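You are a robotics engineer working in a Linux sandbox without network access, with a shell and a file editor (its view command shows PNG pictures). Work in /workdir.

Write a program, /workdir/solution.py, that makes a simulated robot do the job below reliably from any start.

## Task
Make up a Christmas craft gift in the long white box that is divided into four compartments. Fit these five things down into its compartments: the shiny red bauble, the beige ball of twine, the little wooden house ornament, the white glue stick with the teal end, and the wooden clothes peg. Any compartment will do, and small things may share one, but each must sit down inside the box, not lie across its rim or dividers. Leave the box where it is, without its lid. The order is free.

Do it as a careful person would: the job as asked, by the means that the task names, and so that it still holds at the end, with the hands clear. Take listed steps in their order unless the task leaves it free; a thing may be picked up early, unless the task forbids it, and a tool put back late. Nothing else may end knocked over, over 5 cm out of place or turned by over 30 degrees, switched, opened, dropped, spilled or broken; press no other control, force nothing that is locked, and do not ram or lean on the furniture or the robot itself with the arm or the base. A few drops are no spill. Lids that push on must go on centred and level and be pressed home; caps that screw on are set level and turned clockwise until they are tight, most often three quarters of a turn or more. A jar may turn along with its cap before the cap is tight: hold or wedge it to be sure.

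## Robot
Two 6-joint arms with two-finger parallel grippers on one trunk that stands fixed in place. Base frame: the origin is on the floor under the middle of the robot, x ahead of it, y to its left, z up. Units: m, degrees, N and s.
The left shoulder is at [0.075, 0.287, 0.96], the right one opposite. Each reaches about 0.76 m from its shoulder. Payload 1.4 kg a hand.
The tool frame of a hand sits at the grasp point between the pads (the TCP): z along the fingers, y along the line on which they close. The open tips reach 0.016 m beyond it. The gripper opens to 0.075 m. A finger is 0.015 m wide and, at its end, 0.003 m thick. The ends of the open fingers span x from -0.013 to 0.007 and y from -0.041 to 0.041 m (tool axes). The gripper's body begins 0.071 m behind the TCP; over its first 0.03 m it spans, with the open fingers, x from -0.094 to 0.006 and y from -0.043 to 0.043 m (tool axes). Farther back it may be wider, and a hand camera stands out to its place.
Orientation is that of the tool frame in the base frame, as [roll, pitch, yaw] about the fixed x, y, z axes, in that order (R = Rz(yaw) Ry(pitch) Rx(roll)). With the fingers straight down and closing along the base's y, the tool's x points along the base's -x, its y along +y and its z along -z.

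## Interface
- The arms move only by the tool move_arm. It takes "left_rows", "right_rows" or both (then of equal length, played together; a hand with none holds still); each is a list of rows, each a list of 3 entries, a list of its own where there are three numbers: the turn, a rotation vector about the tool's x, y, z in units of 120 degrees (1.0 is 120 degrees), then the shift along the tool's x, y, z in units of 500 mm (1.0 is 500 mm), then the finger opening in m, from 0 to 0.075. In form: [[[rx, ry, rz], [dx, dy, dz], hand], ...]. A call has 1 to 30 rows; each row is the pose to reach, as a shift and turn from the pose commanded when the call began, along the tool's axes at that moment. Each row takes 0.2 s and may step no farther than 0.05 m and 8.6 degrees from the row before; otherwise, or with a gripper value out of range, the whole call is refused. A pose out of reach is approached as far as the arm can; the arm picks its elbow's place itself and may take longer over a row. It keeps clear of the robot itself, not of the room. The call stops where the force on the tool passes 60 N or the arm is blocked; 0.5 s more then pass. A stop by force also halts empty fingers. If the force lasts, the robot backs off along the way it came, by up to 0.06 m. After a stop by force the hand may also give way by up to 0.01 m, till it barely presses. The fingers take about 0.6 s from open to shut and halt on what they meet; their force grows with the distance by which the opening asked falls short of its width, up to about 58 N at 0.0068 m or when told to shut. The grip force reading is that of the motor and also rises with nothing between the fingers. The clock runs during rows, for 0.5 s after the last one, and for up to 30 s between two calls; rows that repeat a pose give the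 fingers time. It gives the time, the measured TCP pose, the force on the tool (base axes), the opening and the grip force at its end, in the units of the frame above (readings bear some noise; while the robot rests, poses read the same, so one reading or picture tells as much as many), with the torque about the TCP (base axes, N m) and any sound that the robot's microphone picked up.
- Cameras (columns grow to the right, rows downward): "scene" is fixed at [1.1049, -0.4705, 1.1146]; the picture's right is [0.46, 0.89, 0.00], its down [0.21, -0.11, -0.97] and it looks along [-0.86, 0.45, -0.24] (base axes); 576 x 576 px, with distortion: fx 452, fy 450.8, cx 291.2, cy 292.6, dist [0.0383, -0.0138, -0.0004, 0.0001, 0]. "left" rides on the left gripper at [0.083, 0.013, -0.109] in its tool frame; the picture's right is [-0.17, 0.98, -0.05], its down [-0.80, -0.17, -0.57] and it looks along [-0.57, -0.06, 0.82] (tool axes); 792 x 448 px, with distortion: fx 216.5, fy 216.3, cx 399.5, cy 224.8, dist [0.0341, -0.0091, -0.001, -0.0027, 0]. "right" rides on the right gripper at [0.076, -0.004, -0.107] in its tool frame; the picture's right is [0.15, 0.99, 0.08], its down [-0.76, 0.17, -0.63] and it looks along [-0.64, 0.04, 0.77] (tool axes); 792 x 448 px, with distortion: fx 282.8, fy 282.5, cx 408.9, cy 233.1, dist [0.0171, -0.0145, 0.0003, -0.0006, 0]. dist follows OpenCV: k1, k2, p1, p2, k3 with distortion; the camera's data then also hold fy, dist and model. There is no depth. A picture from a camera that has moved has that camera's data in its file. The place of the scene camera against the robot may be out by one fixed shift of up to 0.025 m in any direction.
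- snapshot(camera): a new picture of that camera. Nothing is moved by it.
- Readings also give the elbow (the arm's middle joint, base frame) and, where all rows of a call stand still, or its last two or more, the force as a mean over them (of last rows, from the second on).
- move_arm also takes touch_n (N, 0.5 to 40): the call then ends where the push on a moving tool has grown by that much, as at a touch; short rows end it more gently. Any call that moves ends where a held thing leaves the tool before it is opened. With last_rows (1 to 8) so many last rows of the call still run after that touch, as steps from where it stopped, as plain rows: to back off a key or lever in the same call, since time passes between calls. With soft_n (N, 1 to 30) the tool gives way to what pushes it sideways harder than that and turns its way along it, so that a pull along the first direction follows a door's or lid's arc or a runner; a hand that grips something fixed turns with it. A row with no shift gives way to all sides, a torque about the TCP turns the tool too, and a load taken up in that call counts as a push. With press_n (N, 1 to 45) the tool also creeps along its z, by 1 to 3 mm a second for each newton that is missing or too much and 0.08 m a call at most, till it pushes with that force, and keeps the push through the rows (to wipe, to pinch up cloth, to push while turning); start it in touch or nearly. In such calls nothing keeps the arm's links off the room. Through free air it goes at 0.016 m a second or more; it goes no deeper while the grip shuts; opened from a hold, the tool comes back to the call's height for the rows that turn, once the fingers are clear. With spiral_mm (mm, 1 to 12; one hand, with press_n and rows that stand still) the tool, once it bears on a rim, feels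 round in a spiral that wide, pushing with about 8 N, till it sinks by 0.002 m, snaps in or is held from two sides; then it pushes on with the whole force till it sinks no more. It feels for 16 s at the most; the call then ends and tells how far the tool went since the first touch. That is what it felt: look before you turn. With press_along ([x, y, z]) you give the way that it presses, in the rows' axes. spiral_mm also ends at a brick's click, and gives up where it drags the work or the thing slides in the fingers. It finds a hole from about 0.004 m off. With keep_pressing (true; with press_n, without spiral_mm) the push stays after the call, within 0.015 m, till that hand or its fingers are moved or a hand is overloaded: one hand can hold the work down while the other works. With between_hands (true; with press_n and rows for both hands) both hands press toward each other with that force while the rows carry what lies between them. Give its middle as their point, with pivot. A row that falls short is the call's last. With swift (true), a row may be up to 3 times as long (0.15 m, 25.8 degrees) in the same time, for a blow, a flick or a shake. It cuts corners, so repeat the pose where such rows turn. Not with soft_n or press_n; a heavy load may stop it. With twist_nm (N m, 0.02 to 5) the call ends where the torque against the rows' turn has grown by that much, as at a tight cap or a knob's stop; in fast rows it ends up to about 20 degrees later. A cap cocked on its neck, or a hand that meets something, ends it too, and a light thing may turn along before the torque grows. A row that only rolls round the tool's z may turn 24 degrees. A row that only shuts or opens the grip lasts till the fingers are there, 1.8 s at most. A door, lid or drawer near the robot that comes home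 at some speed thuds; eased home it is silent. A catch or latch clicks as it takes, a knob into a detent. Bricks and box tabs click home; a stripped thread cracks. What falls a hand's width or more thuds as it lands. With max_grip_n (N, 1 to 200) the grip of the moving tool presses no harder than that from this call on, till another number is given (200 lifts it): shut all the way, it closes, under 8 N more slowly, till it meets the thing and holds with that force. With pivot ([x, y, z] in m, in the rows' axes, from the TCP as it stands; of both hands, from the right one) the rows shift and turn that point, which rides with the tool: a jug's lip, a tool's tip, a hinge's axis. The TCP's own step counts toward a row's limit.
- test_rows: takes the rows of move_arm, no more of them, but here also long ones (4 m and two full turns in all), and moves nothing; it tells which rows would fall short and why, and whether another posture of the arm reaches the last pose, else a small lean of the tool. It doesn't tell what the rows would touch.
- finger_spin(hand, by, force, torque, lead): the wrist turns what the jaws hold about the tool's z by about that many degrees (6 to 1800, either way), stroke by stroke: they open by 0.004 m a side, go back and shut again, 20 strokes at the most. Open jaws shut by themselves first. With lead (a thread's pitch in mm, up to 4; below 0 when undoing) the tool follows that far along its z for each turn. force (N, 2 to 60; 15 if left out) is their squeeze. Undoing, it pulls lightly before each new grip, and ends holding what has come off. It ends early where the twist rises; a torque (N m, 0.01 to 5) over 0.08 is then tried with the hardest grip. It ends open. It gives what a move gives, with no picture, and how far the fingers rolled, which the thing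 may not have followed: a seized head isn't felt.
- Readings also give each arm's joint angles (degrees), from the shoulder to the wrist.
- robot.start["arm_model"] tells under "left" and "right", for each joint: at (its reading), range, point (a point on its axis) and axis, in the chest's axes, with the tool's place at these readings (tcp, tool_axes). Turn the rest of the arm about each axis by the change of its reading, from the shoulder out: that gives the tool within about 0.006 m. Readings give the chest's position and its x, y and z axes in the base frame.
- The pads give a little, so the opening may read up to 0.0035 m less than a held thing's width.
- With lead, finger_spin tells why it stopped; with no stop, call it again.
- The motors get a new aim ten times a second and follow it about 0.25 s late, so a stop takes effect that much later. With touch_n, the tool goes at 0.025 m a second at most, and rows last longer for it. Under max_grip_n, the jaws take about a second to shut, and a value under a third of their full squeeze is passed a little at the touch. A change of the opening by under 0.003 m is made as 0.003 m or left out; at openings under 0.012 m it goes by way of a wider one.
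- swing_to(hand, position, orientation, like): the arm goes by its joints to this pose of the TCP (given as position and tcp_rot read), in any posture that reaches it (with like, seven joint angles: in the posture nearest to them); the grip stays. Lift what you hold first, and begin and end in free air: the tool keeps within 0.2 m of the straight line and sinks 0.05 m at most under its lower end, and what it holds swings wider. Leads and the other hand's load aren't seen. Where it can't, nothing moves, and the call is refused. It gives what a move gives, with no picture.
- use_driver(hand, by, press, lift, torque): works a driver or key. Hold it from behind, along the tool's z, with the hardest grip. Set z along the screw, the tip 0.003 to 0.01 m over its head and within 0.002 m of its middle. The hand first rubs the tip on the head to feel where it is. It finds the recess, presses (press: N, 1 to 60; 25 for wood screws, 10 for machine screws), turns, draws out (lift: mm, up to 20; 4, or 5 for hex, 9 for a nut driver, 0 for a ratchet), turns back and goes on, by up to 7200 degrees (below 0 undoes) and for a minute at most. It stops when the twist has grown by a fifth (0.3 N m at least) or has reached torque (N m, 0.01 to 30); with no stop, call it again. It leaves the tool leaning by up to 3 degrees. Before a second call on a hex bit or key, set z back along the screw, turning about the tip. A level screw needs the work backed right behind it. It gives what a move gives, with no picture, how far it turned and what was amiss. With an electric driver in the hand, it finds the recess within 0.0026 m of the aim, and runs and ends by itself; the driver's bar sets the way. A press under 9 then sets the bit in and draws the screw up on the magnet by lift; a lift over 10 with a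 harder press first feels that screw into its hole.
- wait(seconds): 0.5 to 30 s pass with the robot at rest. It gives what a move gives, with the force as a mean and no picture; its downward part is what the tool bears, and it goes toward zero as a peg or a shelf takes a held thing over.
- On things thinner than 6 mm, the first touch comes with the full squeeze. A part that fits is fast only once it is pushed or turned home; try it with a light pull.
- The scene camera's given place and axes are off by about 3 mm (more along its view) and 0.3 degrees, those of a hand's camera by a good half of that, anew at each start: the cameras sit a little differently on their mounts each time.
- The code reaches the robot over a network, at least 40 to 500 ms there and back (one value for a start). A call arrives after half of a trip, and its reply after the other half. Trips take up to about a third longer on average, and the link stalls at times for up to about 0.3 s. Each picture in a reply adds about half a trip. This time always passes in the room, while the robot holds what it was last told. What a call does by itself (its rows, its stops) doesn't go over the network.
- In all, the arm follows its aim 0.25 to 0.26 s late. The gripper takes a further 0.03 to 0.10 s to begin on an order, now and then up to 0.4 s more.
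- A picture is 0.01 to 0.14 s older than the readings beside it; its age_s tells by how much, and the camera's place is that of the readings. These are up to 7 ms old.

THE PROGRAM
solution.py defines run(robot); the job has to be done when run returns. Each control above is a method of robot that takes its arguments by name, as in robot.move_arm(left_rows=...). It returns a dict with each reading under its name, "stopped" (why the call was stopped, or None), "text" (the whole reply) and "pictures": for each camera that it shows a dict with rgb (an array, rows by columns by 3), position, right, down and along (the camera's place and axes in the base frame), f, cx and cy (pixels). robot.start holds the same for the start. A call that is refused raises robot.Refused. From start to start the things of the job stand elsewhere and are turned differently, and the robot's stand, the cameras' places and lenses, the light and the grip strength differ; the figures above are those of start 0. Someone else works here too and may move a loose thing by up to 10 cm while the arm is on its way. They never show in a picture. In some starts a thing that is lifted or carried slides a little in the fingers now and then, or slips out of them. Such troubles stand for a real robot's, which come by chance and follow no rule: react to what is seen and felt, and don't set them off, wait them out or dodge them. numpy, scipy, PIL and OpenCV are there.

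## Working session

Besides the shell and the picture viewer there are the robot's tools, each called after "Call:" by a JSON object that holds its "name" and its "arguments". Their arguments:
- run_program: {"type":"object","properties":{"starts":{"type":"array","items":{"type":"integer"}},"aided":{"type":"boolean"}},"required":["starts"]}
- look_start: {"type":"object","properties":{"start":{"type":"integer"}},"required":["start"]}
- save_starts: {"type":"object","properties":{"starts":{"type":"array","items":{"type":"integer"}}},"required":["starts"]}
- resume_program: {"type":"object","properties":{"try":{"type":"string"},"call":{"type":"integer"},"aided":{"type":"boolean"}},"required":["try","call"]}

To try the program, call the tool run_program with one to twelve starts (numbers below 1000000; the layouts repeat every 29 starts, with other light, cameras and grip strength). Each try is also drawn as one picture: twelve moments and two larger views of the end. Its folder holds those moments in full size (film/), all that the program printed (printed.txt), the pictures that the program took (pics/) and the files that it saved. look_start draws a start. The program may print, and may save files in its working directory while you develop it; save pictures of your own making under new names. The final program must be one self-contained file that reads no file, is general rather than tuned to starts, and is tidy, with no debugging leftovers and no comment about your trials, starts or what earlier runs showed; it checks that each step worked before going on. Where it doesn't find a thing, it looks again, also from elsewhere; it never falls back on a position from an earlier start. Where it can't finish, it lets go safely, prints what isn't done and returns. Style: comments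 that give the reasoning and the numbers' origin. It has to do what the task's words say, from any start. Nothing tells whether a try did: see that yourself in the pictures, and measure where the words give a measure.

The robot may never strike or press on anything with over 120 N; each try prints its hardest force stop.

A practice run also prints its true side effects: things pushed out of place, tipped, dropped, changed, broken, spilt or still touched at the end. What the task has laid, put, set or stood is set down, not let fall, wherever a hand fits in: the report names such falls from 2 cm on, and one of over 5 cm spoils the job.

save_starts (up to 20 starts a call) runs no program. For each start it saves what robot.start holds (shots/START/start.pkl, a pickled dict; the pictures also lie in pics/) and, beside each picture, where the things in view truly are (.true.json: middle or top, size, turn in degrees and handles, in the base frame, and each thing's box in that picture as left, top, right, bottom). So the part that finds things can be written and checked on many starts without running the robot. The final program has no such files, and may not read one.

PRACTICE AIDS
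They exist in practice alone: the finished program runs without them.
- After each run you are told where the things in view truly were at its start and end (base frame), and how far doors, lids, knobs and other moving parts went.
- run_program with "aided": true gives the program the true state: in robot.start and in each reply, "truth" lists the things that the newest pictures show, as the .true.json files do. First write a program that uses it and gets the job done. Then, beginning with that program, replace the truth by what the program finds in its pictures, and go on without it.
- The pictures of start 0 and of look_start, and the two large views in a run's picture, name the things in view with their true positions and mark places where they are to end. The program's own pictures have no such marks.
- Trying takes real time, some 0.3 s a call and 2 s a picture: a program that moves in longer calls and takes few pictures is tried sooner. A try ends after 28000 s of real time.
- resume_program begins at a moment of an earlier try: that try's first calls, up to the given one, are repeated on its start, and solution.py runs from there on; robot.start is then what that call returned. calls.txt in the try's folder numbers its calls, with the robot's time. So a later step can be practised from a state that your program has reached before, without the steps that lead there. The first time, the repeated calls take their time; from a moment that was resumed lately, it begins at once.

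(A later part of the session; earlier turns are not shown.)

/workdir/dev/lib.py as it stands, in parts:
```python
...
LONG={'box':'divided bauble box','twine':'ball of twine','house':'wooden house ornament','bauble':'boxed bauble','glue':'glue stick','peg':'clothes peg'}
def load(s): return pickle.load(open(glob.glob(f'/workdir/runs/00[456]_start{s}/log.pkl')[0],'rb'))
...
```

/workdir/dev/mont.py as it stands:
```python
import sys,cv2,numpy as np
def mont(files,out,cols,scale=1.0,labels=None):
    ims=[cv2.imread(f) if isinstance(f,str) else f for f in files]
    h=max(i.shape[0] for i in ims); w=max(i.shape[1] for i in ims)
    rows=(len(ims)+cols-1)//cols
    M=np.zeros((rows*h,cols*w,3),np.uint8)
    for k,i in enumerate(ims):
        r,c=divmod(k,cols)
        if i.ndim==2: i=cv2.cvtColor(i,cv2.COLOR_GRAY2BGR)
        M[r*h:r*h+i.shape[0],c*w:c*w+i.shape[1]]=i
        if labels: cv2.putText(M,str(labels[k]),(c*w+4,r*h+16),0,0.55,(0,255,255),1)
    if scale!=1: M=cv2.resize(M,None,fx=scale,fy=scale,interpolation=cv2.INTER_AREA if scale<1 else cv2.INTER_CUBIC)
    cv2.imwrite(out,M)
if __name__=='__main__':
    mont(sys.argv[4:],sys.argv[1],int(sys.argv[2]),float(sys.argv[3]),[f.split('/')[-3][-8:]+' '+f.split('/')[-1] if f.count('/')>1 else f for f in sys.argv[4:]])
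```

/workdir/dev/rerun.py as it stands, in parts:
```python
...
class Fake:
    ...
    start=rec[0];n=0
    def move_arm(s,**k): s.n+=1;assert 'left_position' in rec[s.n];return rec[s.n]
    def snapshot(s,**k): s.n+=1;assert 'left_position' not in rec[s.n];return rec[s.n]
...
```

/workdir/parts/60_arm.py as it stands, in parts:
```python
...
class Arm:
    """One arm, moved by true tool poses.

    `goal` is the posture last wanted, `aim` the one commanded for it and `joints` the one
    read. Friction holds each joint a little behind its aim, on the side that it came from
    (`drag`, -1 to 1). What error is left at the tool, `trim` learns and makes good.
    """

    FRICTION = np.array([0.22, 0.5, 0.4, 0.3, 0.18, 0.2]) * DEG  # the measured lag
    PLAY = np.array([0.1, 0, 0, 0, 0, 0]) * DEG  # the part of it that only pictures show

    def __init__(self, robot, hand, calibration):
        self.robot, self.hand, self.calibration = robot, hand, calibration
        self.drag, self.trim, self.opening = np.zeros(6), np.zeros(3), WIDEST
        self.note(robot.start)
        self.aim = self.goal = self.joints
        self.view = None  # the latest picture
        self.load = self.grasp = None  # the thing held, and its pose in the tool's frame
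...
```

```bash
cd /workdir && grep -E "ODD" runs/020_start89/log.txt | cut -c1-260 | head -20; grep "mv r" runs/020_start89/log.txt | sed -E 's/ +/ /g; s/\[ /[/g' | awk '{n=substr($1,2)+0; if (n>=196 && n<=231 || n>=290 && n<=326) print}' | sed -E 's/ [0-9]+s\]//; s/mv r //' | cut -c1-130
```

```text
[109 316s] ODD {'heard': 'thud'}
[302 685s] ODD {'right hand out of reach, approached as far as the arm can': 'row 2 (row 2: joint 4, 6 at its end (1 is at the shoulder); short by 0.004 m and 4.0 degrees)'}
[303 686s] ODD {'right hand out of reach, approached as far as the arm can': 'row 1 (row 1: joint 4, 6 at its end (1 is at the shoulder); short by 0.008 m and 3.0 degrees)'}
[304 688s] ODD {'right hand out of reach, approached as far as the arm can': 'row 2 (row 2: joint 4, 6 at its end (1 is at the shoulder); short by 0.01 m and 5.0 degrees)'}
[305 689s] ODD {'right hand out of reach, approached as far as the arm can': 'row 2 (row 2: joint 4, 6 at its end (1 is at the shoulder); short by 0.013 m and 4.0 degrees)'}
[306 691s] ODD {'right hand out of reach, approached as far as the arm can': 'row 1 (row 1: joint 4, 6 at its end (1 is at the shoulder); short by 0.007 m and 1.0 degrees)'}
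[308 694s] ODD {'right hand out of reach, approached as far as the arm can': 'row 2 (row 2: joint 4, 6 at its end (1 is at the shoulder); short by 0.012 m and 4.0 degrees)'}
[309 695s] ODD {'right hand out of reach, approached as far as the arm can': 'row 1 (row 1: joint 4, 6 at its end (1 is at the shoulder); short by 0.012 m and 4.0 degrees)'}
[310 696s] ODD {'right hand out of reach, approached as far as the arm can': 'row 1 (row 1: joint 4, 6 at its end (1 is at the shoulder); short by 0.013 m and 5.0 degrees)'}
[319 710s] ODD {'right hand out of reach, approached as far as the arm can': "row 7 (row 7: the arm can't take that pose from this posture; short by 0.005 m and 5.0 degrees)"}
[451 993s] ODD {'heard': 'thud'}
[197 at [46.7 -87.5 145.2] err [1.4 0.6 -2.5] F [-1.0, -0.2, -3.2] gap 74.8 trim [1.1 -0.7 0.6] j3 63
[198 at [28.3 -86.3 146.5] err [0.4 0.2 -1.7] F [6.5, 0.7, 1.4] gap 74.8 trim [1.1 -0.7 0.6] j3 74
[199 at [30.1 -86.7 131.5] err [2.1 -0.3 0.2] F [1.8, 0.0, 1.0] gap 74.8 trim [1.1 -0.7 0.6] j3 77
[200 at [27.1 -86.5 115.3] err [-0.7 -0.1 -0.8] F [1.8, 0.3, 1.8] gap 74.8 trim [0.3 -0.8 0.5] j3 80
[202 at [26.5 -87.8 146. ] err [-0.6 -0.9 -2.2] F [-2.5, -0.2, -2.5] gap 74.8 trim [0.6 -0.7 1. ] j3 76
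[203 at [46.7 -88.2 147.7] err [-0.3 -0.7 0.6] F [-9.7, -1.4, -1.1] gap 74.8 trim [0.6 -0.7 1. ] j3 62
[204 at [46.9 -88. 133.5] err [0.1 0. 2.2] F [5.3, 0.8, 2.1] gap 74.8 trim [0.6 -0.7 1. ] j3 64
[205 at [46.5 -87.1 113.5] err [-0.4 0.7 -1.4] F [5.5, 1.1, 1.8] gap 74.8 trim [0.5 -0.8 -0.4] j3 67
[206 at [46.7 -88. 98.2] err [-0.3 -0.5 -0.3] F [-0.6, 0.1, 1.2] gap 74.8 trim [0.7 -1. 0.5] j3 68
[207 at [48.9 -88.1 87.9] err [-1.7 0.6 -1.2] F [-6.9, -0.3, -1.0] gap 74.8 trim [0.8 -0.8 0.7] j3 67
[208 at [54.5 -89.3 81.8] err [-0. 0.1 1.8] F [-12.8, -0.4, 1.8] gap 74.8 trim [1.5 -0.8 1.4] j3 65
[209 at [58.7 -89.7 69.9] err [0.3 0.4 -0.9] F [-7.1, -0.4, 1.1] gap 74.8 trim [1.5 -0.9 0.3] j3 64
[210 at [63.1 -90.9 61.8] err [0.8 -0.1 0.1] F [-8.8, -0.3, 0.5] gap 74.8 trim [1.5 -1. 0.9] j3 62
[211 at [67. -92. 52.9] err [0.8 -0.6 0.4] F [-9.0, -1.1, 0.0] gap 74.8 trim [1.2 -1.1 0.8] j3 61
[212 at [70.1 -92.1 43.3] err [-0.1 0.1 -0.1] F [-8.6, -0.6, 1.4] gap 74.8 trim [0.9 -0.9 0.5] j3 59
[213 at [73.6 -92.5 34.4] err [-0.4 0.3 0.2] F [-8.2, -0.4, 1.2] gap 74.8 trim [0.9 -0.9 0.6] j3 58
[215 at [75.9 -93.2 150.6] err [-1.6 0.4 -1.4] F [-11.6, -1.0, -2.5] gap 54.0 trim [1.1 -1. 0.5] j3 42
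[216 at [30.9 -17.5 154.5] err [0.9 0.3 5.5] F [-10.1, -8.1, -2.3] gap 54.0 trim [1.1 -1. 0.5] j3 28
[217 at [30.8 -17.6 132.8] err [0.4 0.1 -2.3] F [5.3, 2.5, -1.3] gap 54.0 trim [1.1 -1. 0.5] j3 22
[218 at [31.5 -19.6 114.1] err [1.5 -1.7 -1.5] F [4.2, 3.1, 0.7] gap 54.0 trim [1. -1.1 1.8] j3 23
[219 at [29.1 -18.7 114.1] err [-0.9 -0.8 -1.5] F [-3.7, -3.1, -0.8] gap 54.0 trim [0.3 -0.5 2.8] j3 26
[220 at [30.5 -18. 117.7] err [0.5 -0.2 2. ] F [-3.7, -3.3, -0.7] gap 54.0 trim [0.7 -0.1 2.8] j3 23
[222 at [30.3 -17.7 143.8] err [0.1 0.6 -1.2] F [8.1, 5.7, 1.8] gap 54.0 trim [0.5 -0. 2.8] j3 26
[223 at [21.1 -23.8 140.7] err [-0.2 1.8 -3. ] F [3.0, 2.9, 0.6] gap 54.0 trim [0.5 -0. 2.8] j3 26
[224 at [21.9 -24.5 123.5] err [0.7 0.2 -2.1] F [3.3, 2.4, 0.3] gap 54.0 trim [0.5 -0. 2.8] j3 25
[225 at [21.8 -25.4 119.9] err [0.5 0.2 9.3] F [-8.2, -7.0, 1.5] gap 54.0 trim [0.3 -0.1 4. ] j3 27
[226 at [22.4 -24.9 120.2] err [1.1 0.8 9.7] F [-4.2, -1.2, 3.0] gap 54.0 trim [0.1 -0.2 -1.6] j3 21
[227 at [22.6 -24.3 119.6] err [1.2 1.4 9.1] F [1.5, 2.0, 4.5] gap 54.0 trim [-0.1 -0.5 -7.5] j3 25
[228 at [22.7 -24.2 123.4] err [0.2 0.1 6.8] F [-5.3, -4.7, -0.1] gap 54.0 trim [0.5 -0. 2.8] j3 23
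[229 at [23.4 -23.4 122.2] err [2. 2.2 11.6] F [4.0, 5.1, 2.5] gap 54.0 trim [0.5 -0. 2.8] j3 25
[230 at [23. -23.5 122. ] err [1.7 2.2 11.4] F [5.6, 5.4, 1.3] gap 54.0 trim [-0.1 -1. 2.8] j3 28
[231 at [21.1 -24.1 119.3] err [-0.3 1.5 8.7] F [-2.5, 0.0, 2.4] gap 54.0 trim [-0.5 -2. 2.8] j3 25
[290 at [27. -25.6 69.6] err [1.2 -0.1 -0.5] F [3.8, 3.4, 0.2] gap 54.0 trim [1.3 -0.7 6.1] j3 28
[291 at [27.9 -25.2 67.6] err [2. 0.3 7.3] F [5.7, 6.8, 2.5] gap 54.0 trim [0.9 -0.7 6.4] j3 28
[292 at [28. -25.4 68. ] err [2.1 0.1 7.7] F [8.8, 8.3, 0.0] gap 54.0 trim [0.2 -1. 1.9] j3 32
[293 at [28. -25.5 67.6] err [2.1 0. 7.3] F [10.7, 8.6, 1.0] gap 54.0 trim [-0.6 -1.2 -2.7] j3 33
[294 at [28.5 -25.6 67.9] err [0.5 -0.2 3.4] F [6.6, 5.9, 1.8] gap 54.0 trim [2.3 -0.3 3.9] j3 31
[295 at [30.2 -25.3 143.9] err [1.7 0.3 1.1] F [9.3, 7.4, -0.1] gap 54.0 trim [2.3 -0.3 3.9] j3 27
[297 at [8.6 -115. 213.1] err [1.9 0.2 4.1] F [5.9, 9.2, -0.8] gap 54.0 trim [2.3 -0.3 3.9] j3 39
[298 at [17.5 -112.3 202. ] err [-0.3 -1.9 7.9] F [4.0, 5.9, 0.4] gap 54.0 trim [2.3 -0.3 3.9] j3 37
[299 at [22.7 -109.5 176.1] err [-4.3 -3.8 0.9] F [3.9, 5.4, -2.3] gap 54.0 trim [1.6 -0.2 0.6] j3 31
[300 at [28.6 -106.9 171.5] err [-7.6 -5.8 15.1] F [2.0, 1.1, -0.7] gap 54.0 trim [1. -0.3 4.1] j3 26
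[301 at [34.8 -103.6 148.2] err [-10.5 -7.1 10.8] F [0.5, 0.4, 0.9] gap 54.0 trim [0.8 -0.2 1.4] j3 27
[302 at [23.9 -108.2 138.3] err [-30.6 -16.4 19.8] F [1.8, 1.5, -0.5] gap 54.0 trim [0.9 0. 2.6] j3 24
[303 at [18. -111.2 124.2] err [-45.7 -23.9 24.7] F [2.6, 4.2, -1.1] gap 54.0 trim [-0.3 -1.3 2.8] j3 31
[304 at [15.8 -112. 123.3] err [-57.1 -29.4 42.7] F [-0.8, 0.2, 1.0] gap 54.0 trim [-0.5 -1.4 2.7] j3 32
[305 at [15.9 -112.4 122.9] err [-57. -29.8 42.3] F [-2.9, -2.6, 2.5] gap 54.0 trim [-1.4 -2.1 -5.3] j3 28
[306 at [16. -112.3 123.3] err [-56.9 -29.7 42.6] F [0.1, 0.4, 2.5] gap 54.0 trim [-2.5 -2.5 -8. ] j3 31
[307 at [15.8 -113.7 124.3] err [-0.2 -1.4 4. ] F [-5.6, -4.5, 3.8] gap 54.0 trim [2.3 -0.3 3.9] j3 30
[308 at [15.8 -114.1 123.4] err [-57.2 -31.5 42.8] F [-3.4, -2.0, 4.0] gap 54.0 trim [2.3 -0.3 3.9] j3 29
[309 at [15.5 -114.4 123.9] err [-57.5 -31.8 43.3] F [3.7, 5.5, 4.5] gap 54.0 trim [1.1 -0.1 3.9] j3 32
[310 at [14.8 -115. 123.9] err [-58.2 -32.3 43.3] F [4.0, 5.9, 2.3] gap 54.0 trim [0.1 0.1 3.9] j3 31
[311 at [16.9 -113.9 123. ] err [-2.7 -1.6 7.9] F [0.6, 3.3, 4.6] gap 54.0 trim [-0.8 0.6 3.9] j3 28
[312 at [17.3 -113.6 119.7] err [-2.3 -1.3 4.6] F [-3.2, -1.8, 7.2] gap 54.0 trim [-0.5 1. 0.5] j3 25
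[313 at [19.2 -110.1 118.4] err [-5.2 -0.5 12.2] F [-4.3, -1.5, 8.2] gap 53.8 trim [-0.3 1.1 -1. ] j3 25
[314 at [20.1 -108.5 118.2] err [-4.4 1. 12. ] F [-1.0, 4.2, 9.3] gap 53.8 trim [0.5 0.7 -5.6] j3 27
[315 at [20. -108.3 118.6] err [-4.5 1.3 12.4] F [1.2, 5.8, 8.0] gap 53.8 trim [1.1 -0.5 -8. ] j3 27
[316 at [19. -109.7 120.9] err [-1. -1.3 5.2] F [3.8, 5.4, 5.0] gap 54.0 trim [-0.8 0.6 3.9] j3 31
[319 at [30.8 -103.7 134. ] err [-27.4 -17.5 -32.4] F [-3.8, -2.5, 5.2] gap 61.4 trim [-0.8 0.6 3.9] j3 19
[320 at [26.7 -106.9 196.4] err [-4.1 -3.2 -22.3] F [5.9, 6.6, -2.5] gap 61.6 trim [-0.8 0.6 3.9] j3 30
[321 at [22.2 -108.9 196.7] err [-4.4 -2. -18.4] F [6.2, 6.7, -3.4] gap 74.6 trim [-0.8 0.6 3.9] j3 31
[322 at [31.1 -88.4 161.1] err [-3.5 -2.6 -20.6] F [10.4, 6.1, 1.1] gap 74.6 trim [-0.8 0.6 3.9] j3 71
[324 at [-110.5 -161.5 138.2] err [-4.9 -1.7 -22.7] F [-9.6, -0.2, -2.5] gap 74.6 trim [-0.8 0.6 3.9] j3 50
[326 at [-101.8 -134.3 120.1] err [-3.9 -3.2 -19.7] F [1.6, -0.4, -0.2] gap 74.6 trim [-0.8 0.6 3.9] j3 49
```

```bash
cd /workdir && cat > dev/crops.py <<'E'
# crops of a named thing in a run's pictures: python dev/crops.py out name run:from:to ...
from lib import *
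ims=[]
for a in sys.argv[3:]:
    run_,lo,hi=a.split(':');rec=pickle.load(open(f'/workdir/runs/{run_}/rec.pkl','rb'))
    for n in range(int(lo),min(int(hi)+1,len(rec))):
        r=rec[n]
        if 'left_position' in r: continue
        (h,p),=r['pictures'].items()
        for t in r.get('truth',[]):
            if t['name']==LONG[sys.argv[2]]:
                b=[v for k,v in t.items() if 'box' in k][0];b=b[h] if isinstance(b,dict) else b
                c=np.array([(b[0]+b[2])/2,(b[1]+b[3])/2]);w=max(b[2]-b[0],b[3]-b[1])*0.75+8
                M=np.array([[100/w,0,100-c[0]*100/w],[0,100/w,100-c[1]*100/w]])
                im=cv2.warpAffine(np.ascontiguousarray(p['rgb'][...,::-1]),M,(200,200),flags=cv2.INTER_CUBIC)
                cv2.putText(im,f'{run_[-2:]}:{n}',(2,12),0,.45,(0,255,255));ims.append(im);break
ims=ims[:24];ims+=[ims[0]*0]*(-len(ims)%6)
cv2.imwrite(sys.argv[1],np.vstack([np.hstack(ims[i:i+6]) for i in range(0,len(ims),6)]))
E
grep -h "peg: DEV" runs/020_start{89,92,95}/log.txt | cut -c1-20; python dev/crops.py /tmp/m.png peg 020_start89:36:60 020_start92:50:80 020_start95:36:62
```

```text
[34 98s] PRINT The c
[53 134s] PRINT The 
[35 117s] PRINT The Traceback (most recent call last):
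  File "/workdir/dev/crops.py", line 12, in <module>
    b=[v for k,v in t.items() if 'box' in k][0];b=b[h] if isinstance(b,dict) else b
      ~~~~~~~~~~~~~~~~~~~~~~~~~~~~~~~~~~~~~~^^^
IndexError: list index out of range
```

View /tmp/m.png

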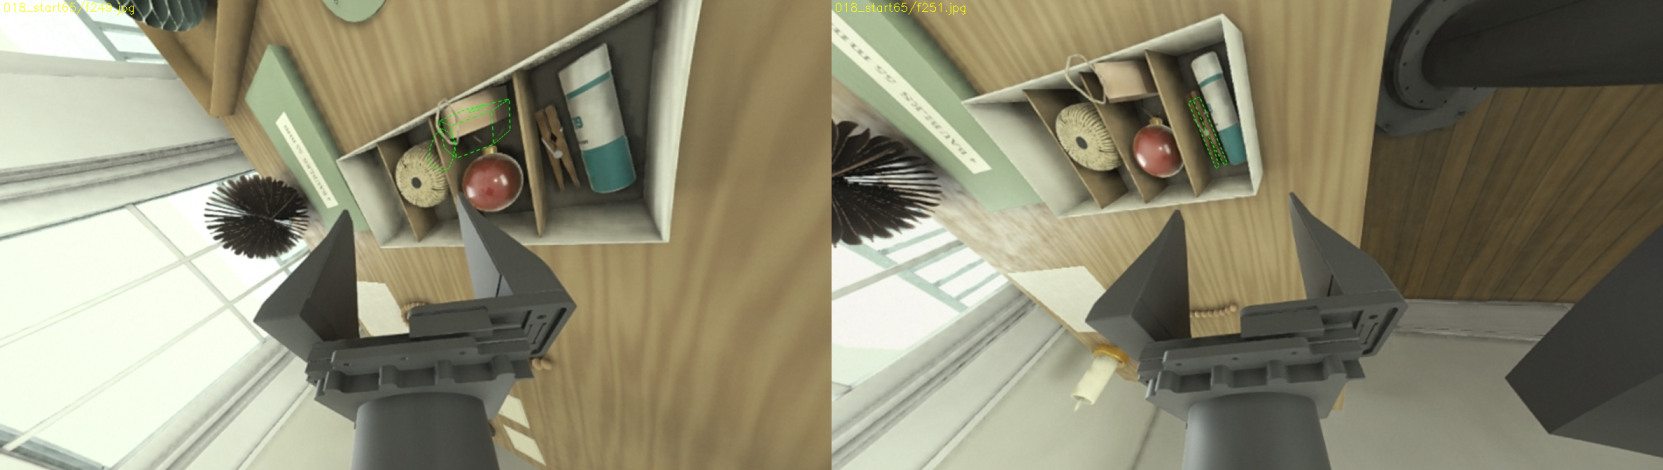

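```bash
cd /workdir && ls && wc -l parts/*.py && cat parts/10_kin.py parts/20_shape.py parts/25_things.py
```

```text
__pycache__
dev
log.txt
parts
pics
runs
shots
solution.py
start0
  146 parts/10_kin.py
   80 parts/20_shape.py
  160 parts/25_things.py
  245 parts/30_view.py
  237 parts/40_find.py
  163 parts/50_calib.py
  194 parts/60_arm.py
  228 parts/70_plan.py
  391 parts/80_job.py
 1844 total
from collections import Counter, namedtuple
from contextlib import suppress

import cv2
import numpy as np
from scipy.spatial import ConvexHull
from scipy.spatial.transform import Rotation

# ------------------------------------------------------------------ geometry

MM = 0.001
DEG = np.pi / 180
UP = np.array([0.0, 0.0, 1.0])
RANDOM = np.random.default_rng(0)


def turn(vector):
    """Rotation matrix (or a stack of them) of a rotation vector in radians."""
    return Rotation.from_rotvec(vector).as_matrix()


def turn_vector(matrix):
    return Rotation.from_matrix(matrix).as_rotvec()


def about(axis, angle):
    """Rotation about coordinate axis 0, 1 or 2; the angle may be an array."""
    angle = np.asarray(angle, float)
    i, j = (axis + 1) % 3, (axis + 2) % 3
    matrix = np.zeros(angle.shape + (3, 3))
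    matrix[..., axis, axis] = 1
    matrix[..., i, i] = matrix[..., j, j] = np.cos(angle)
    matrix[..., j, i] = np.sin(angle)
    matrix[..., i, j] = -np.sin(angle)
    return matrix


def pose(rotation=np.eye(3), place=(0, 0, 0)):
    """A 4 x 4 pose, or a stack of them."""
    rotation, place = np.asarray(rotation, float), np.asarray(place, float)
    matrix = np.zeros(np.broadcast_shapes(rotation.shape[:-2], place.shape[:-1]) + (4, 4))
    matrix[..., :3, :3], matrix[..., :3, 3], matrix[..., 3, 3] = rotation, place, 1
    return matrix


def inverse(matrix):
    back = np.swapaxes(matrix[..., :3, :3], -1, -2)
    return pose(back, -(back @ matrix[..., :3, 3:])[..., 0])


def apply(matrix, points):
    """Points (n, 3) moved by a pose, or by each pose of a stack."""
    return points @ np.swapaxes(matrix[..., :3, :3], -1, -2) + matrix[..., None, :3, 3]


def shifted(matrix, shift):
    return pose(matrix[..., :3, :3], matrix[..., :3, 3] + shift)


def twist(six):
    """The pose of a shift (first three numbers) and a rotation vector."""
    return pose(turn(six[..., 3:]), six[..., :3])


def untwist(matrix):
    return np.concatenate([matrix[..., :3, 3], turn_vector(matrix[..., :3, :3])], -1)


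def norm(vectors):
    return np.linalg.norm(vectors, axis=-1)


def unit(vectors):
    return vectors / np.maximum(norm(vectors), 1e-9)[..., None]


def wrap(angle):
    return (angle + np.pi) % (2 * np.pi) - np.pi


# ---------------------------------------------------------------- kinematics
# Lengths and ranges are those of robot.start["arm_model"]. The six joints are
# kept in radians, in the right arm's sense, with the fifth at 0 when straight.

SIDE = {"left": 1, "right": -1}
SHOULDER_OUT, UPPER_ARM, FOREARM, WRIST_LINK = 0.02, 0.2639, 0.2523, 0.0738
ELBOW_STRAIGHT = 13.83 * DEG
WRIST_TO_TCP = np.array([0.044, 0.0, 0.1667])
# Each joint's axis, and the way from it to the next one.
LINKS = [(2, (SHOULDER_OUT, 0, 0)), (1, UPPER_ARM * UP),
         (1, about(1, -ELBOW_STRAIGHT) @ UP * FOREARM), (1, WRIST_LINK * UP),
         (0, (0, 0, 0)), (2, WRIST_TO_TCP)]
JOINT_LOW = np.array([-148, -88, 14, -88, -88, -118]) * DEG
JOINT_HIGH = np.array([148, 118, 175, 88, 88, 118]) * DEG


def arm_base(hand):
    return np.array([0.06, 0.3 * SIDE[hand], 0.96])


def read_pose(reply, hand):
    angles = np.array(reply[hand + "_tcp_rot"]) * DEG
    return pose(Rotation.from_euler("xyz", angles).as_matrix(), reply[hand + "_position"])


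def forward(hand, joints, flaws=np.zeros((7, 6))):
    """Tool pose of joint angles (..., 6). `flaws` are twists of the base and of each link."""
    base, *links = np.moveaxis(twist(flaws.reshape(-1, 6)).reshape(*flaws.shape[:-1], 4, 4), -3, 0)
    tool = shifted(base, arm_base(hand))
    for (axis, length), flaw, angle in zip(LINKS, links, np.moveaxis(joints, -1, 0)):
        tool = tool @ pose(about(axis, angle)) @ (flaw @ pose(place=length))
    return tool


def backward(hand, tool):
    """Elbow-up joint angles of tool poses (..., 4, 4). Beyond reach the elbow
    comes out straight, which joint_room reports as no room."""
    rotation = tool[..., :3, :3]
    wrist = tool[..., :3, 3] - rotation @ WRIST_TO_TCP - arm_base(hand)
    heading = np.arctan2(wrist[..., 1], wrist[..., 0])
    rest = about(2, -heading) @ rotation
    pitch = np.arctan2(rest[..., 0, 2], rest[..., 2, 2]) % (2 * np.pi)
    side = -np.arcsin(np.clip(rest[..., 1, 2], -1, 1))
    roll = np.arctan2(rest[..., 1, 0], rest[..., 1, 1])
    out = norm(wrist[..., :2]) - SHOULDER_OUT - WRIST_LINK * np.sin(pitch)
    up = wrist[..., 2] - WRIST_LINK * np.cos(pitch)
    cosine = (out ** 2 + up ** 2 - UPPER_ARM ** 2 - FOREARM ** 2) / (2 * UPPER_ARM * FOREARM)
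    bend = np.arccos(np.clip(cosine, -1, 1))
    shoulder = np.arctan2(out, up) - np.arctan2(FOREARM * np.sin(bend),
                                                UPPER_ARM + FOREARM * np.cos(bend))
    elbow = bend + ELBOW_STRAIGHT
    return np.stack([heading, shoulder, elbow, pitch - shoulder - elbow, side, roll], -1)


def burden(joints):
    """How hard the arm's weight bears on joints 2 to 5; the links get lighter outward."""
    slopes = np.cumsum(joints[..., 1:4], -1) - [0, ELBOW_STRAIGHT, 0]
    return np.concatenate([np.sin(slopes) @ [[1, 0, 0], [0.6, 0.6, 0], [0.15, 0.15, 1]],
                           0.5 * np.sin(joints[..., 4:5]) * np.cos(slopes[..., 2:])], -1)


def joint_room(joints):
    """The angle by which the most cramped joint is short of its end."""
    return np.minimum(joints - JOINT_LOW, JOINT_HIGH - joints).min(-1)


# -------------------------------------------------------------------- shapes

class Solid:
    """A convex part: its corners, its faces' planes and points along its edges.

    An edge shows where it is the part's outline. With `creases`, a sharp edge
    also shows between two visible faces.
    """

    def __init__(self, corners, spacing=5 * MM, creases=False, drawn=True):
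        hull = ConvexHull(corners)
        self.corners = hull.points[hull.vertices]
        self.planes = np.unique(hull.equations.round(6) + 0.0, axis=0)
        rows = [np.zeros((0, 13))]
        for face, neighbours in enumerate(hull.neighbors if drawn else ()):
            for k, other in enumerate(neighbours):
                one, two = hull.equations[[face, other], :3]
                if other > face and one @ two < 0.9999:
                    a, b = hull.points[np.delete(hull.simplices[face], k)]
                    count = max(1, round(norm(b - a) / spacing))
                    step = (b - a) / count
                    sharp = creases and one @ two < np.cos(35 * DEG)
                    rows += [np.r_[a + (i + 0.5) * step, step, one, two, sharp]
                             for i in range(count)]
        self.edges = np.vstack(rows)

    def distance(self, points):
        """Signed distance to the nearest face's plane; never more than the true one."""
        return (points @ self.planes[:, :3].T + self.planes[:, 3]).max(-1)

    def hides(self, points, eye):
        """Which points lie behind this part, seen from `eye`."""
        start = points @ self.planes[:, :3].T + self.planes[:, 3] + 0.2 * MM
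        rate = (eye - points) @ self.planes[:, :3].T
        crossing = -start / np.where(rate == 0, 1e-12, rate)
        enter = np.where(rate < 0, crossing, 0).max(-1)
        leave = np.where(rate >= 0, crossing, 1).min(-1)
        return np.maximum(enter, 0) < leave


class Shape:
    """A thing as a union of convex parts, in its own frame."""

    def __init__(self, *parts):
        self.parts = parts
        self.corners = np.vstack([part.corners for part in parts])
        self.edges = np.vstack([part.edges for part in parts])
        self.owner = np.concatenate([[k] * len(part.edges) for k, part in enumerate(parts)])

    def distance(self, points):
        return np.min([part.distance(points) for part in self.parts], 0)

    def hides(self, points, eye):
        return np.any([part.hides(points, eye) for part in self.parts], 0)

    def outline(self, eyes):
        """The edge points seen from each of `eyes`: eye's index, edge point's index."""
        points, one, two = self.edges[:, :3], self.edges[:, 6:9], self.edges[:, 9:12]
        first = eyes @ one.T > (points * one).sum(-1)
        second = eyes @ two.T > (points * two).sum(-1)
        which, edge = np.nonzero((first != second) | (first & (self.edges[:, 12] > 0)))
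        for k, part in enumerate(self.parts):
            hidden = self.owner[edge] != k
            hidden[hidden] = part.hides(points[edge[hidden]], eyes[which[hidden]])
            which, edge = which[~hidden], edge[~hidden]
        return which, edge


def block(x, y, z, **options):
    """A cuboid from its ranges in mm."""
    return Solid(np.array([(a, b, c) for a in x for b in y for c in z]) * MM, **options)


def turned(profile, sides=24, axis=2, **options):
    """A body of revolution from (radius, height) pairs in mm."""
    angles = np.arange(sides) * 2 * np.pi / sides
    corners = [(r * np.cos(a), r * np.sin(a), h) for r, h in profile for a in angles]
    return Solid(np.roll(corners, axis + 1, 1) * MM, **options)


def prism(outline, span, axis=2, **options):
    """A flat part: an outline in mm, drawn out along an axis."""
    corners = [np.insert(np.array(corner, float), axis, end) for corner in outline for end in span]
    return Solid(np.array(corners) * MM, **options)


def ring(a, b, count):
    angles = np.arange(count) * 2 * np.pi / count
    return np.c_[a * np.cos(angles), b * np.sin(angles)]


class Thing:
    """What is known of a thing beforehand (mm, degrees). It is gripped at its frame's origin.

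    body, trim: convex parts; the body is gripped and searched for, the trim sticks out of it.
    bulk, loop: balls (x, y, z, radius) that fill the room which body and trim need.
    rests:      the ways it can lie, as (axis, angle, headings worth telling apart).
    colours:    for each colour, points that show it.
    outline:    the score that its outline gets in a good picture.
    flats:      the directions across which the pads can hold it; none if any will do.
    bite:       how far the fingertips should reach past its origin, at the least.
    slide:      how far from its origin the grip may be, along x and (pads across y) up z.
    sway:       by how much it may be turned about its x, y and z when it is set down.
    force:      of the grip, in N; 20 is ample for things of under 100 g.
    """

    def __init__(self, name, body, bulk, rests, colours, outline, sway,
                 trim=(), loop=(), flats=(), bite=8, slide=(0, 0, 0), force=20):
        self.name, self.outline, self.force = name, outline, force
        self.body, self.shape = Shape(*body), Shape(*body, *trim)
        self.bulk, self.loop = np.array(bulk) * MM, np.reshape(loop, (-1, 4)) * MM
        self.balls = np.vstack([self.bulk, self.loop])
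        self.colours = {colour: np.array(points) * MM for colour, points in colours.items()}
        self.flats = np.reshape([flats, np.negative(flats)], (-1, 3))
        self.bite, self.slide, self.sway = bite * MM, np.array(slide) * MM, np.array(sway) * DEG
        self.rests = []
        for axis, angle, headings in rests:
            rest = pose(about(axis, angle * DEG))
            rest[2, 3] = -apply(rest, self.body.corners)[:, 2].min()
            self.rests.append(pose(about(2, np.arange(headings) * 2 * np.pi / headings)) @ rest)


# All sizes were measured off calibrated pictures of the things.
GABLE = np.array([(19.5, -28), (28.8, 1.4), (-1, 30.7), (-19.6, 6), (-19.5, -28)])
HOUSE_LOOP = np.array([(0, 30), (9, 37), (13.5, 44), (12, 52), (7, 60), (0, 65)])
BAUBLE_LOOP = np.array([(34, 0), (40, 8), (47, 14.5), (57, 13.5), (66, 8), (74, 0)])
TWINE_HALF = np.array([(32.5, 0), (31.9, 15), (30, 24.5), (25.2, 30.2)])
PEG_HALF = np.array([(-36, 6.6), (-36, 5.2), (-5, 0.6), (36, 0.6), (36, 5.5)])
CORE = np.vstack([np.eye(3), -np.eye(3)])

BAUBLE = Thing(
    "red bauble",
    body=[turned(27.85 * ring(1, 1, 48)[np.arange(-11, 12, 2)], spacing=9 * MM)],
    trim=[turned([(5.7, 26), (5.7, 32)], sides=10, axis=0, spacing=2 * MM),
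          prism([*BAUBLE_LOOP, *BAUBLE_LOOP * (1, -1)], (-0.1, 0.1), spacing=3 * MM)],
    bulk=[(0, 0, 0, 27.5)],
    loop=[(28, 0, 0, 6.5)] + [(x, s * y, 0, 1.5) for x, y in BAUBLE_LOOP[1:] for s in (1, -1)],
    rests=[(1, 0, 1)], colours={"red": 18 * CORE}, outline=0.45, sway=(70, 45, 45))
TWINE = Thing(
    "ball of twine",
    body=[turned([*TWINE_HALF, *TWINE_HALF * (1, -1)], sides=20),
          turned([(5.7, 30.3), (5.7, 30.4)], sides=12)],
    bulk=[(x, y, z, 12) for x, y in ring(18.5, 18.5, 12) for z in (-17.5, 17.5)],
    force=35,  # it only just fits, and a brush with a divider must not turn it in the pads
    rests=[(1, 0, 1), (1, 90, 24)], colours={"wound": 18 * CORE}, outline=0.35,
    sway=(15, 15, 15), flats=[(x, y, 0) for x, y in ring(1, 1, 120)[:60]])
HOUSE = Thing(
    "wooden house",
    body=[prism(GABLE, (-11.5, 11.5), axis=1, creases=True),
          prism(ring(6, 9.5, 12) + (0.3, -13), (-12.2, -12), axis=1)],
    trim=[prism([*HOUSE_LOOP, *HOUSE_LOOP * (-1, 1)], (-2.1, -1.9), axis=0, spacing=3 * MM)],
    bulk=([(x, y, z, 5) for x, z in 0.87 * GABLE for y in (-7, 7)]
          + [(x, 0, z, 12) for x, z in ((-8, -16), (9, -16), (-8, 3), (15, 0), (0, 14))]),
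    loop=[(-2, s * y, z, 1.5) for y, z in HOUSE_LOOP[1:] for s in (1, -1)],
    rests=[(0, 0, 36), (0, 90, 36), (0, -90, 36), (1, -90, 36), (1, 72.5, 36)],
    colours={"wood": CORE * (12, 5, 8) + (2, 0, 7)}, outline=0.36,
    sway=(8, 10, 8), flats=[(0, 1, 0), (1, 0, 0)], slide=(10, 0, 15))
GLUE = Thing(
    "glue stick",
    body=[turned([(12.4, -47.5), (12.4, 47.5)], sides=16, axis=0)],
    bulk=[(x, 0, 0, 12.5) for x in np.linspace(-38, 38, 7)],
    rests=[(1, 0, 60)],
    colours={"teal": [(x, 0, 0) for x in (33, 37, 40, 43)],
             "white": [(x, 0, 0) for x in (-20, -14, -8, -2)]}, outline=0.45,
    sway=(60, 20, 20), flats=[(0, y, z) for y, z in ring(1, 1, 120)[:60]], slide=(15, 0, 0))
PEG = Thing(
    "clothes peg",
    body=[prism(PEG_HALF * (1, side), (-4, 4)) for side in (1, -1)],
    bulk=[(x, 0, 1, 6) for x in np.linspace(-33, 33, 9)],
    rests=[(0, 0, 72), (0, 90, 72)],
    colours={"wood": [(x, y, 2) for x in (-12, 20, 28) for y in (-3.5, 3.5)],
             "spring": [(-2, 0, 4)], "slit": [(x, 0, 4) for x in (-20, -14, 10, 12)]},
    outline=0.18, sway=(45, 25, 25), flats=[(0, 1, 0), (0, 0, 1)], bite=2, slide=(12, 0, 0))
THINGS = PEG, GLUE, BAUBLE, TWINE, HOUSE  # the lowest first: they are least in the fingers' way

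# The box's frame: the origin under its middle, on the table, x along its length.
BOX_X, BOX_Y, BOX_TOP, WALL, FLOOR = 135, 64.7, 65.5, 1.6, 4
DIVIDER_PITCH, DIVIDER_TOP, DIVIDER = 67, 57, 2.2
BOX = Shape(
    *[block((-BOX_X, BOX_X), (s * BOX_Y, s * (BOX_Y - WALL)), (0, BOX_TOP), spacing=8 * MM)
      for s in (1, -1)],
    *[block((s * BOX_X, s * (BOX_X - WALL)), (-BOX_Y, BOX_Y), (0, BOX_TOP), spacing=8 * MM)
      for s in (1, -1)],
    *[block((x - DIVIDER / 2, x + DIVIDER / 2), (WALL - BOX_Y, BOX_Y - WALL),
            (WALL, DIVIDER_TOP), spacing=8 * MM) for x in (-DIVIDER_PITCH, 0, DIVIDER_PITCH)],
    block((-BOX_X, BOX_X), (-BOX_Y, BOX_Y), (0, WALL), drawn=False))

WIDEST = 75 * MM
# A finger is a wedge. Its sections in mm: (tool z, back x, front x, thickness).
FINGER = [(16, -8, 6.2, 1.6), (-12, -30, 6.7, 5.5), (-40, -52, 5.7, 17.8), (-54, -96, 5.7, 23)]


def finger_section(section, gap, side):
    z, back, front, thickness = section
    return np.array([(x, side * (gap / MM / 2 + 0.5 + y), z)
                     for x in (back, front) for y in (0, thickness)]) * MM


def gripper_shape(gap):
    """The gripper as its own camera sees it; only the fingers' lower parts have edges."""
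    parts = [block((-90, 6), (-gap / MM / 2 - 25, gap / MM / 2 + 25), (-75, -61), drawn=False),
             block((-90, 0), (-50, 50), (-140, -70), drawn=False)]
    for side in (1, -1):
        sections = [finger_section(s, gap, side) for s in FINGER + [(-66, -96, 5.7, 23)]]
        for k, (low, high) in enumerate(zip(sections, sections[1:])):
            part = Solid(np.vstack([low, high]), 2 * MM, drawn=k < 2)
            edges = part.edges
            part.edges = edges[((edges[:, 5] != 0) | (edges[:, 2] > 0)) & (edges[:, 0] > -40 * MM)]
            parts.append(part)
    return Shape(*parts)


def gripper_balls():
    """The shut gripper's balls, and by how much of the gap each moves along y."""
    rows = []
    levels, backs, fronts, thicks = np.array(FINGER[::-1]).T
    for z in np.linspace(15, -54, 12):
        back, front = np.interp(z, levels, backs), np.interp(z, levels, fronts)
        thick = np.interp(z, levels[[0, -1]], thicks[[0, -1]])  # its back meets a wall as if straight
        spots = [(back, 1), (front, 1)] + [(x, thick) for x in np.linspace(back, front, 4)]
        rows += [(x, side * y, z, 1, side / 2) for x, y in spots for side in (1, -1)]
    rows += [(x, side * 12, -68, 16, side / 2) for x in (-82, -44, -6) for side in (1, -1)]
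    rows += [(x, y, -86, 24, 0) for x in (-76, -12) for y in (-25, 25)]  # the body
    rows += [(-44, 0, z, 42, 0) for z in (-115, -145, -175)]  # motor and wrist
    rows += [(90, 0, -124, 17, 0), (55, 0, -124, 15, 0), (20, 0, -120, 15, 0)]  # the camera
    rows = np.array(rows, np.float32)
    return rows[:, :4] * MM, rows[:, 4:] * np.float32([0, 1, 0, 0])


GRIPPER, GRIPPER_PARTING = gripper_balls()


def balls_at(where, balls):
    balls = np.float32(np.broadcast_to(balls, where.shape[:-2] + balls.shape[-2:]))
    return np.concatenate([apply(np.float32(where), balls[..., :3]), balls[..., 3:]], -1)


def gripper_at(tool, gap):
    gap = np.float32(np.minimum(gap, WIDEST))
    return balls_at(tool, GRIPPER + gap[..., None, None] * GRIPPER_PARTING)
```

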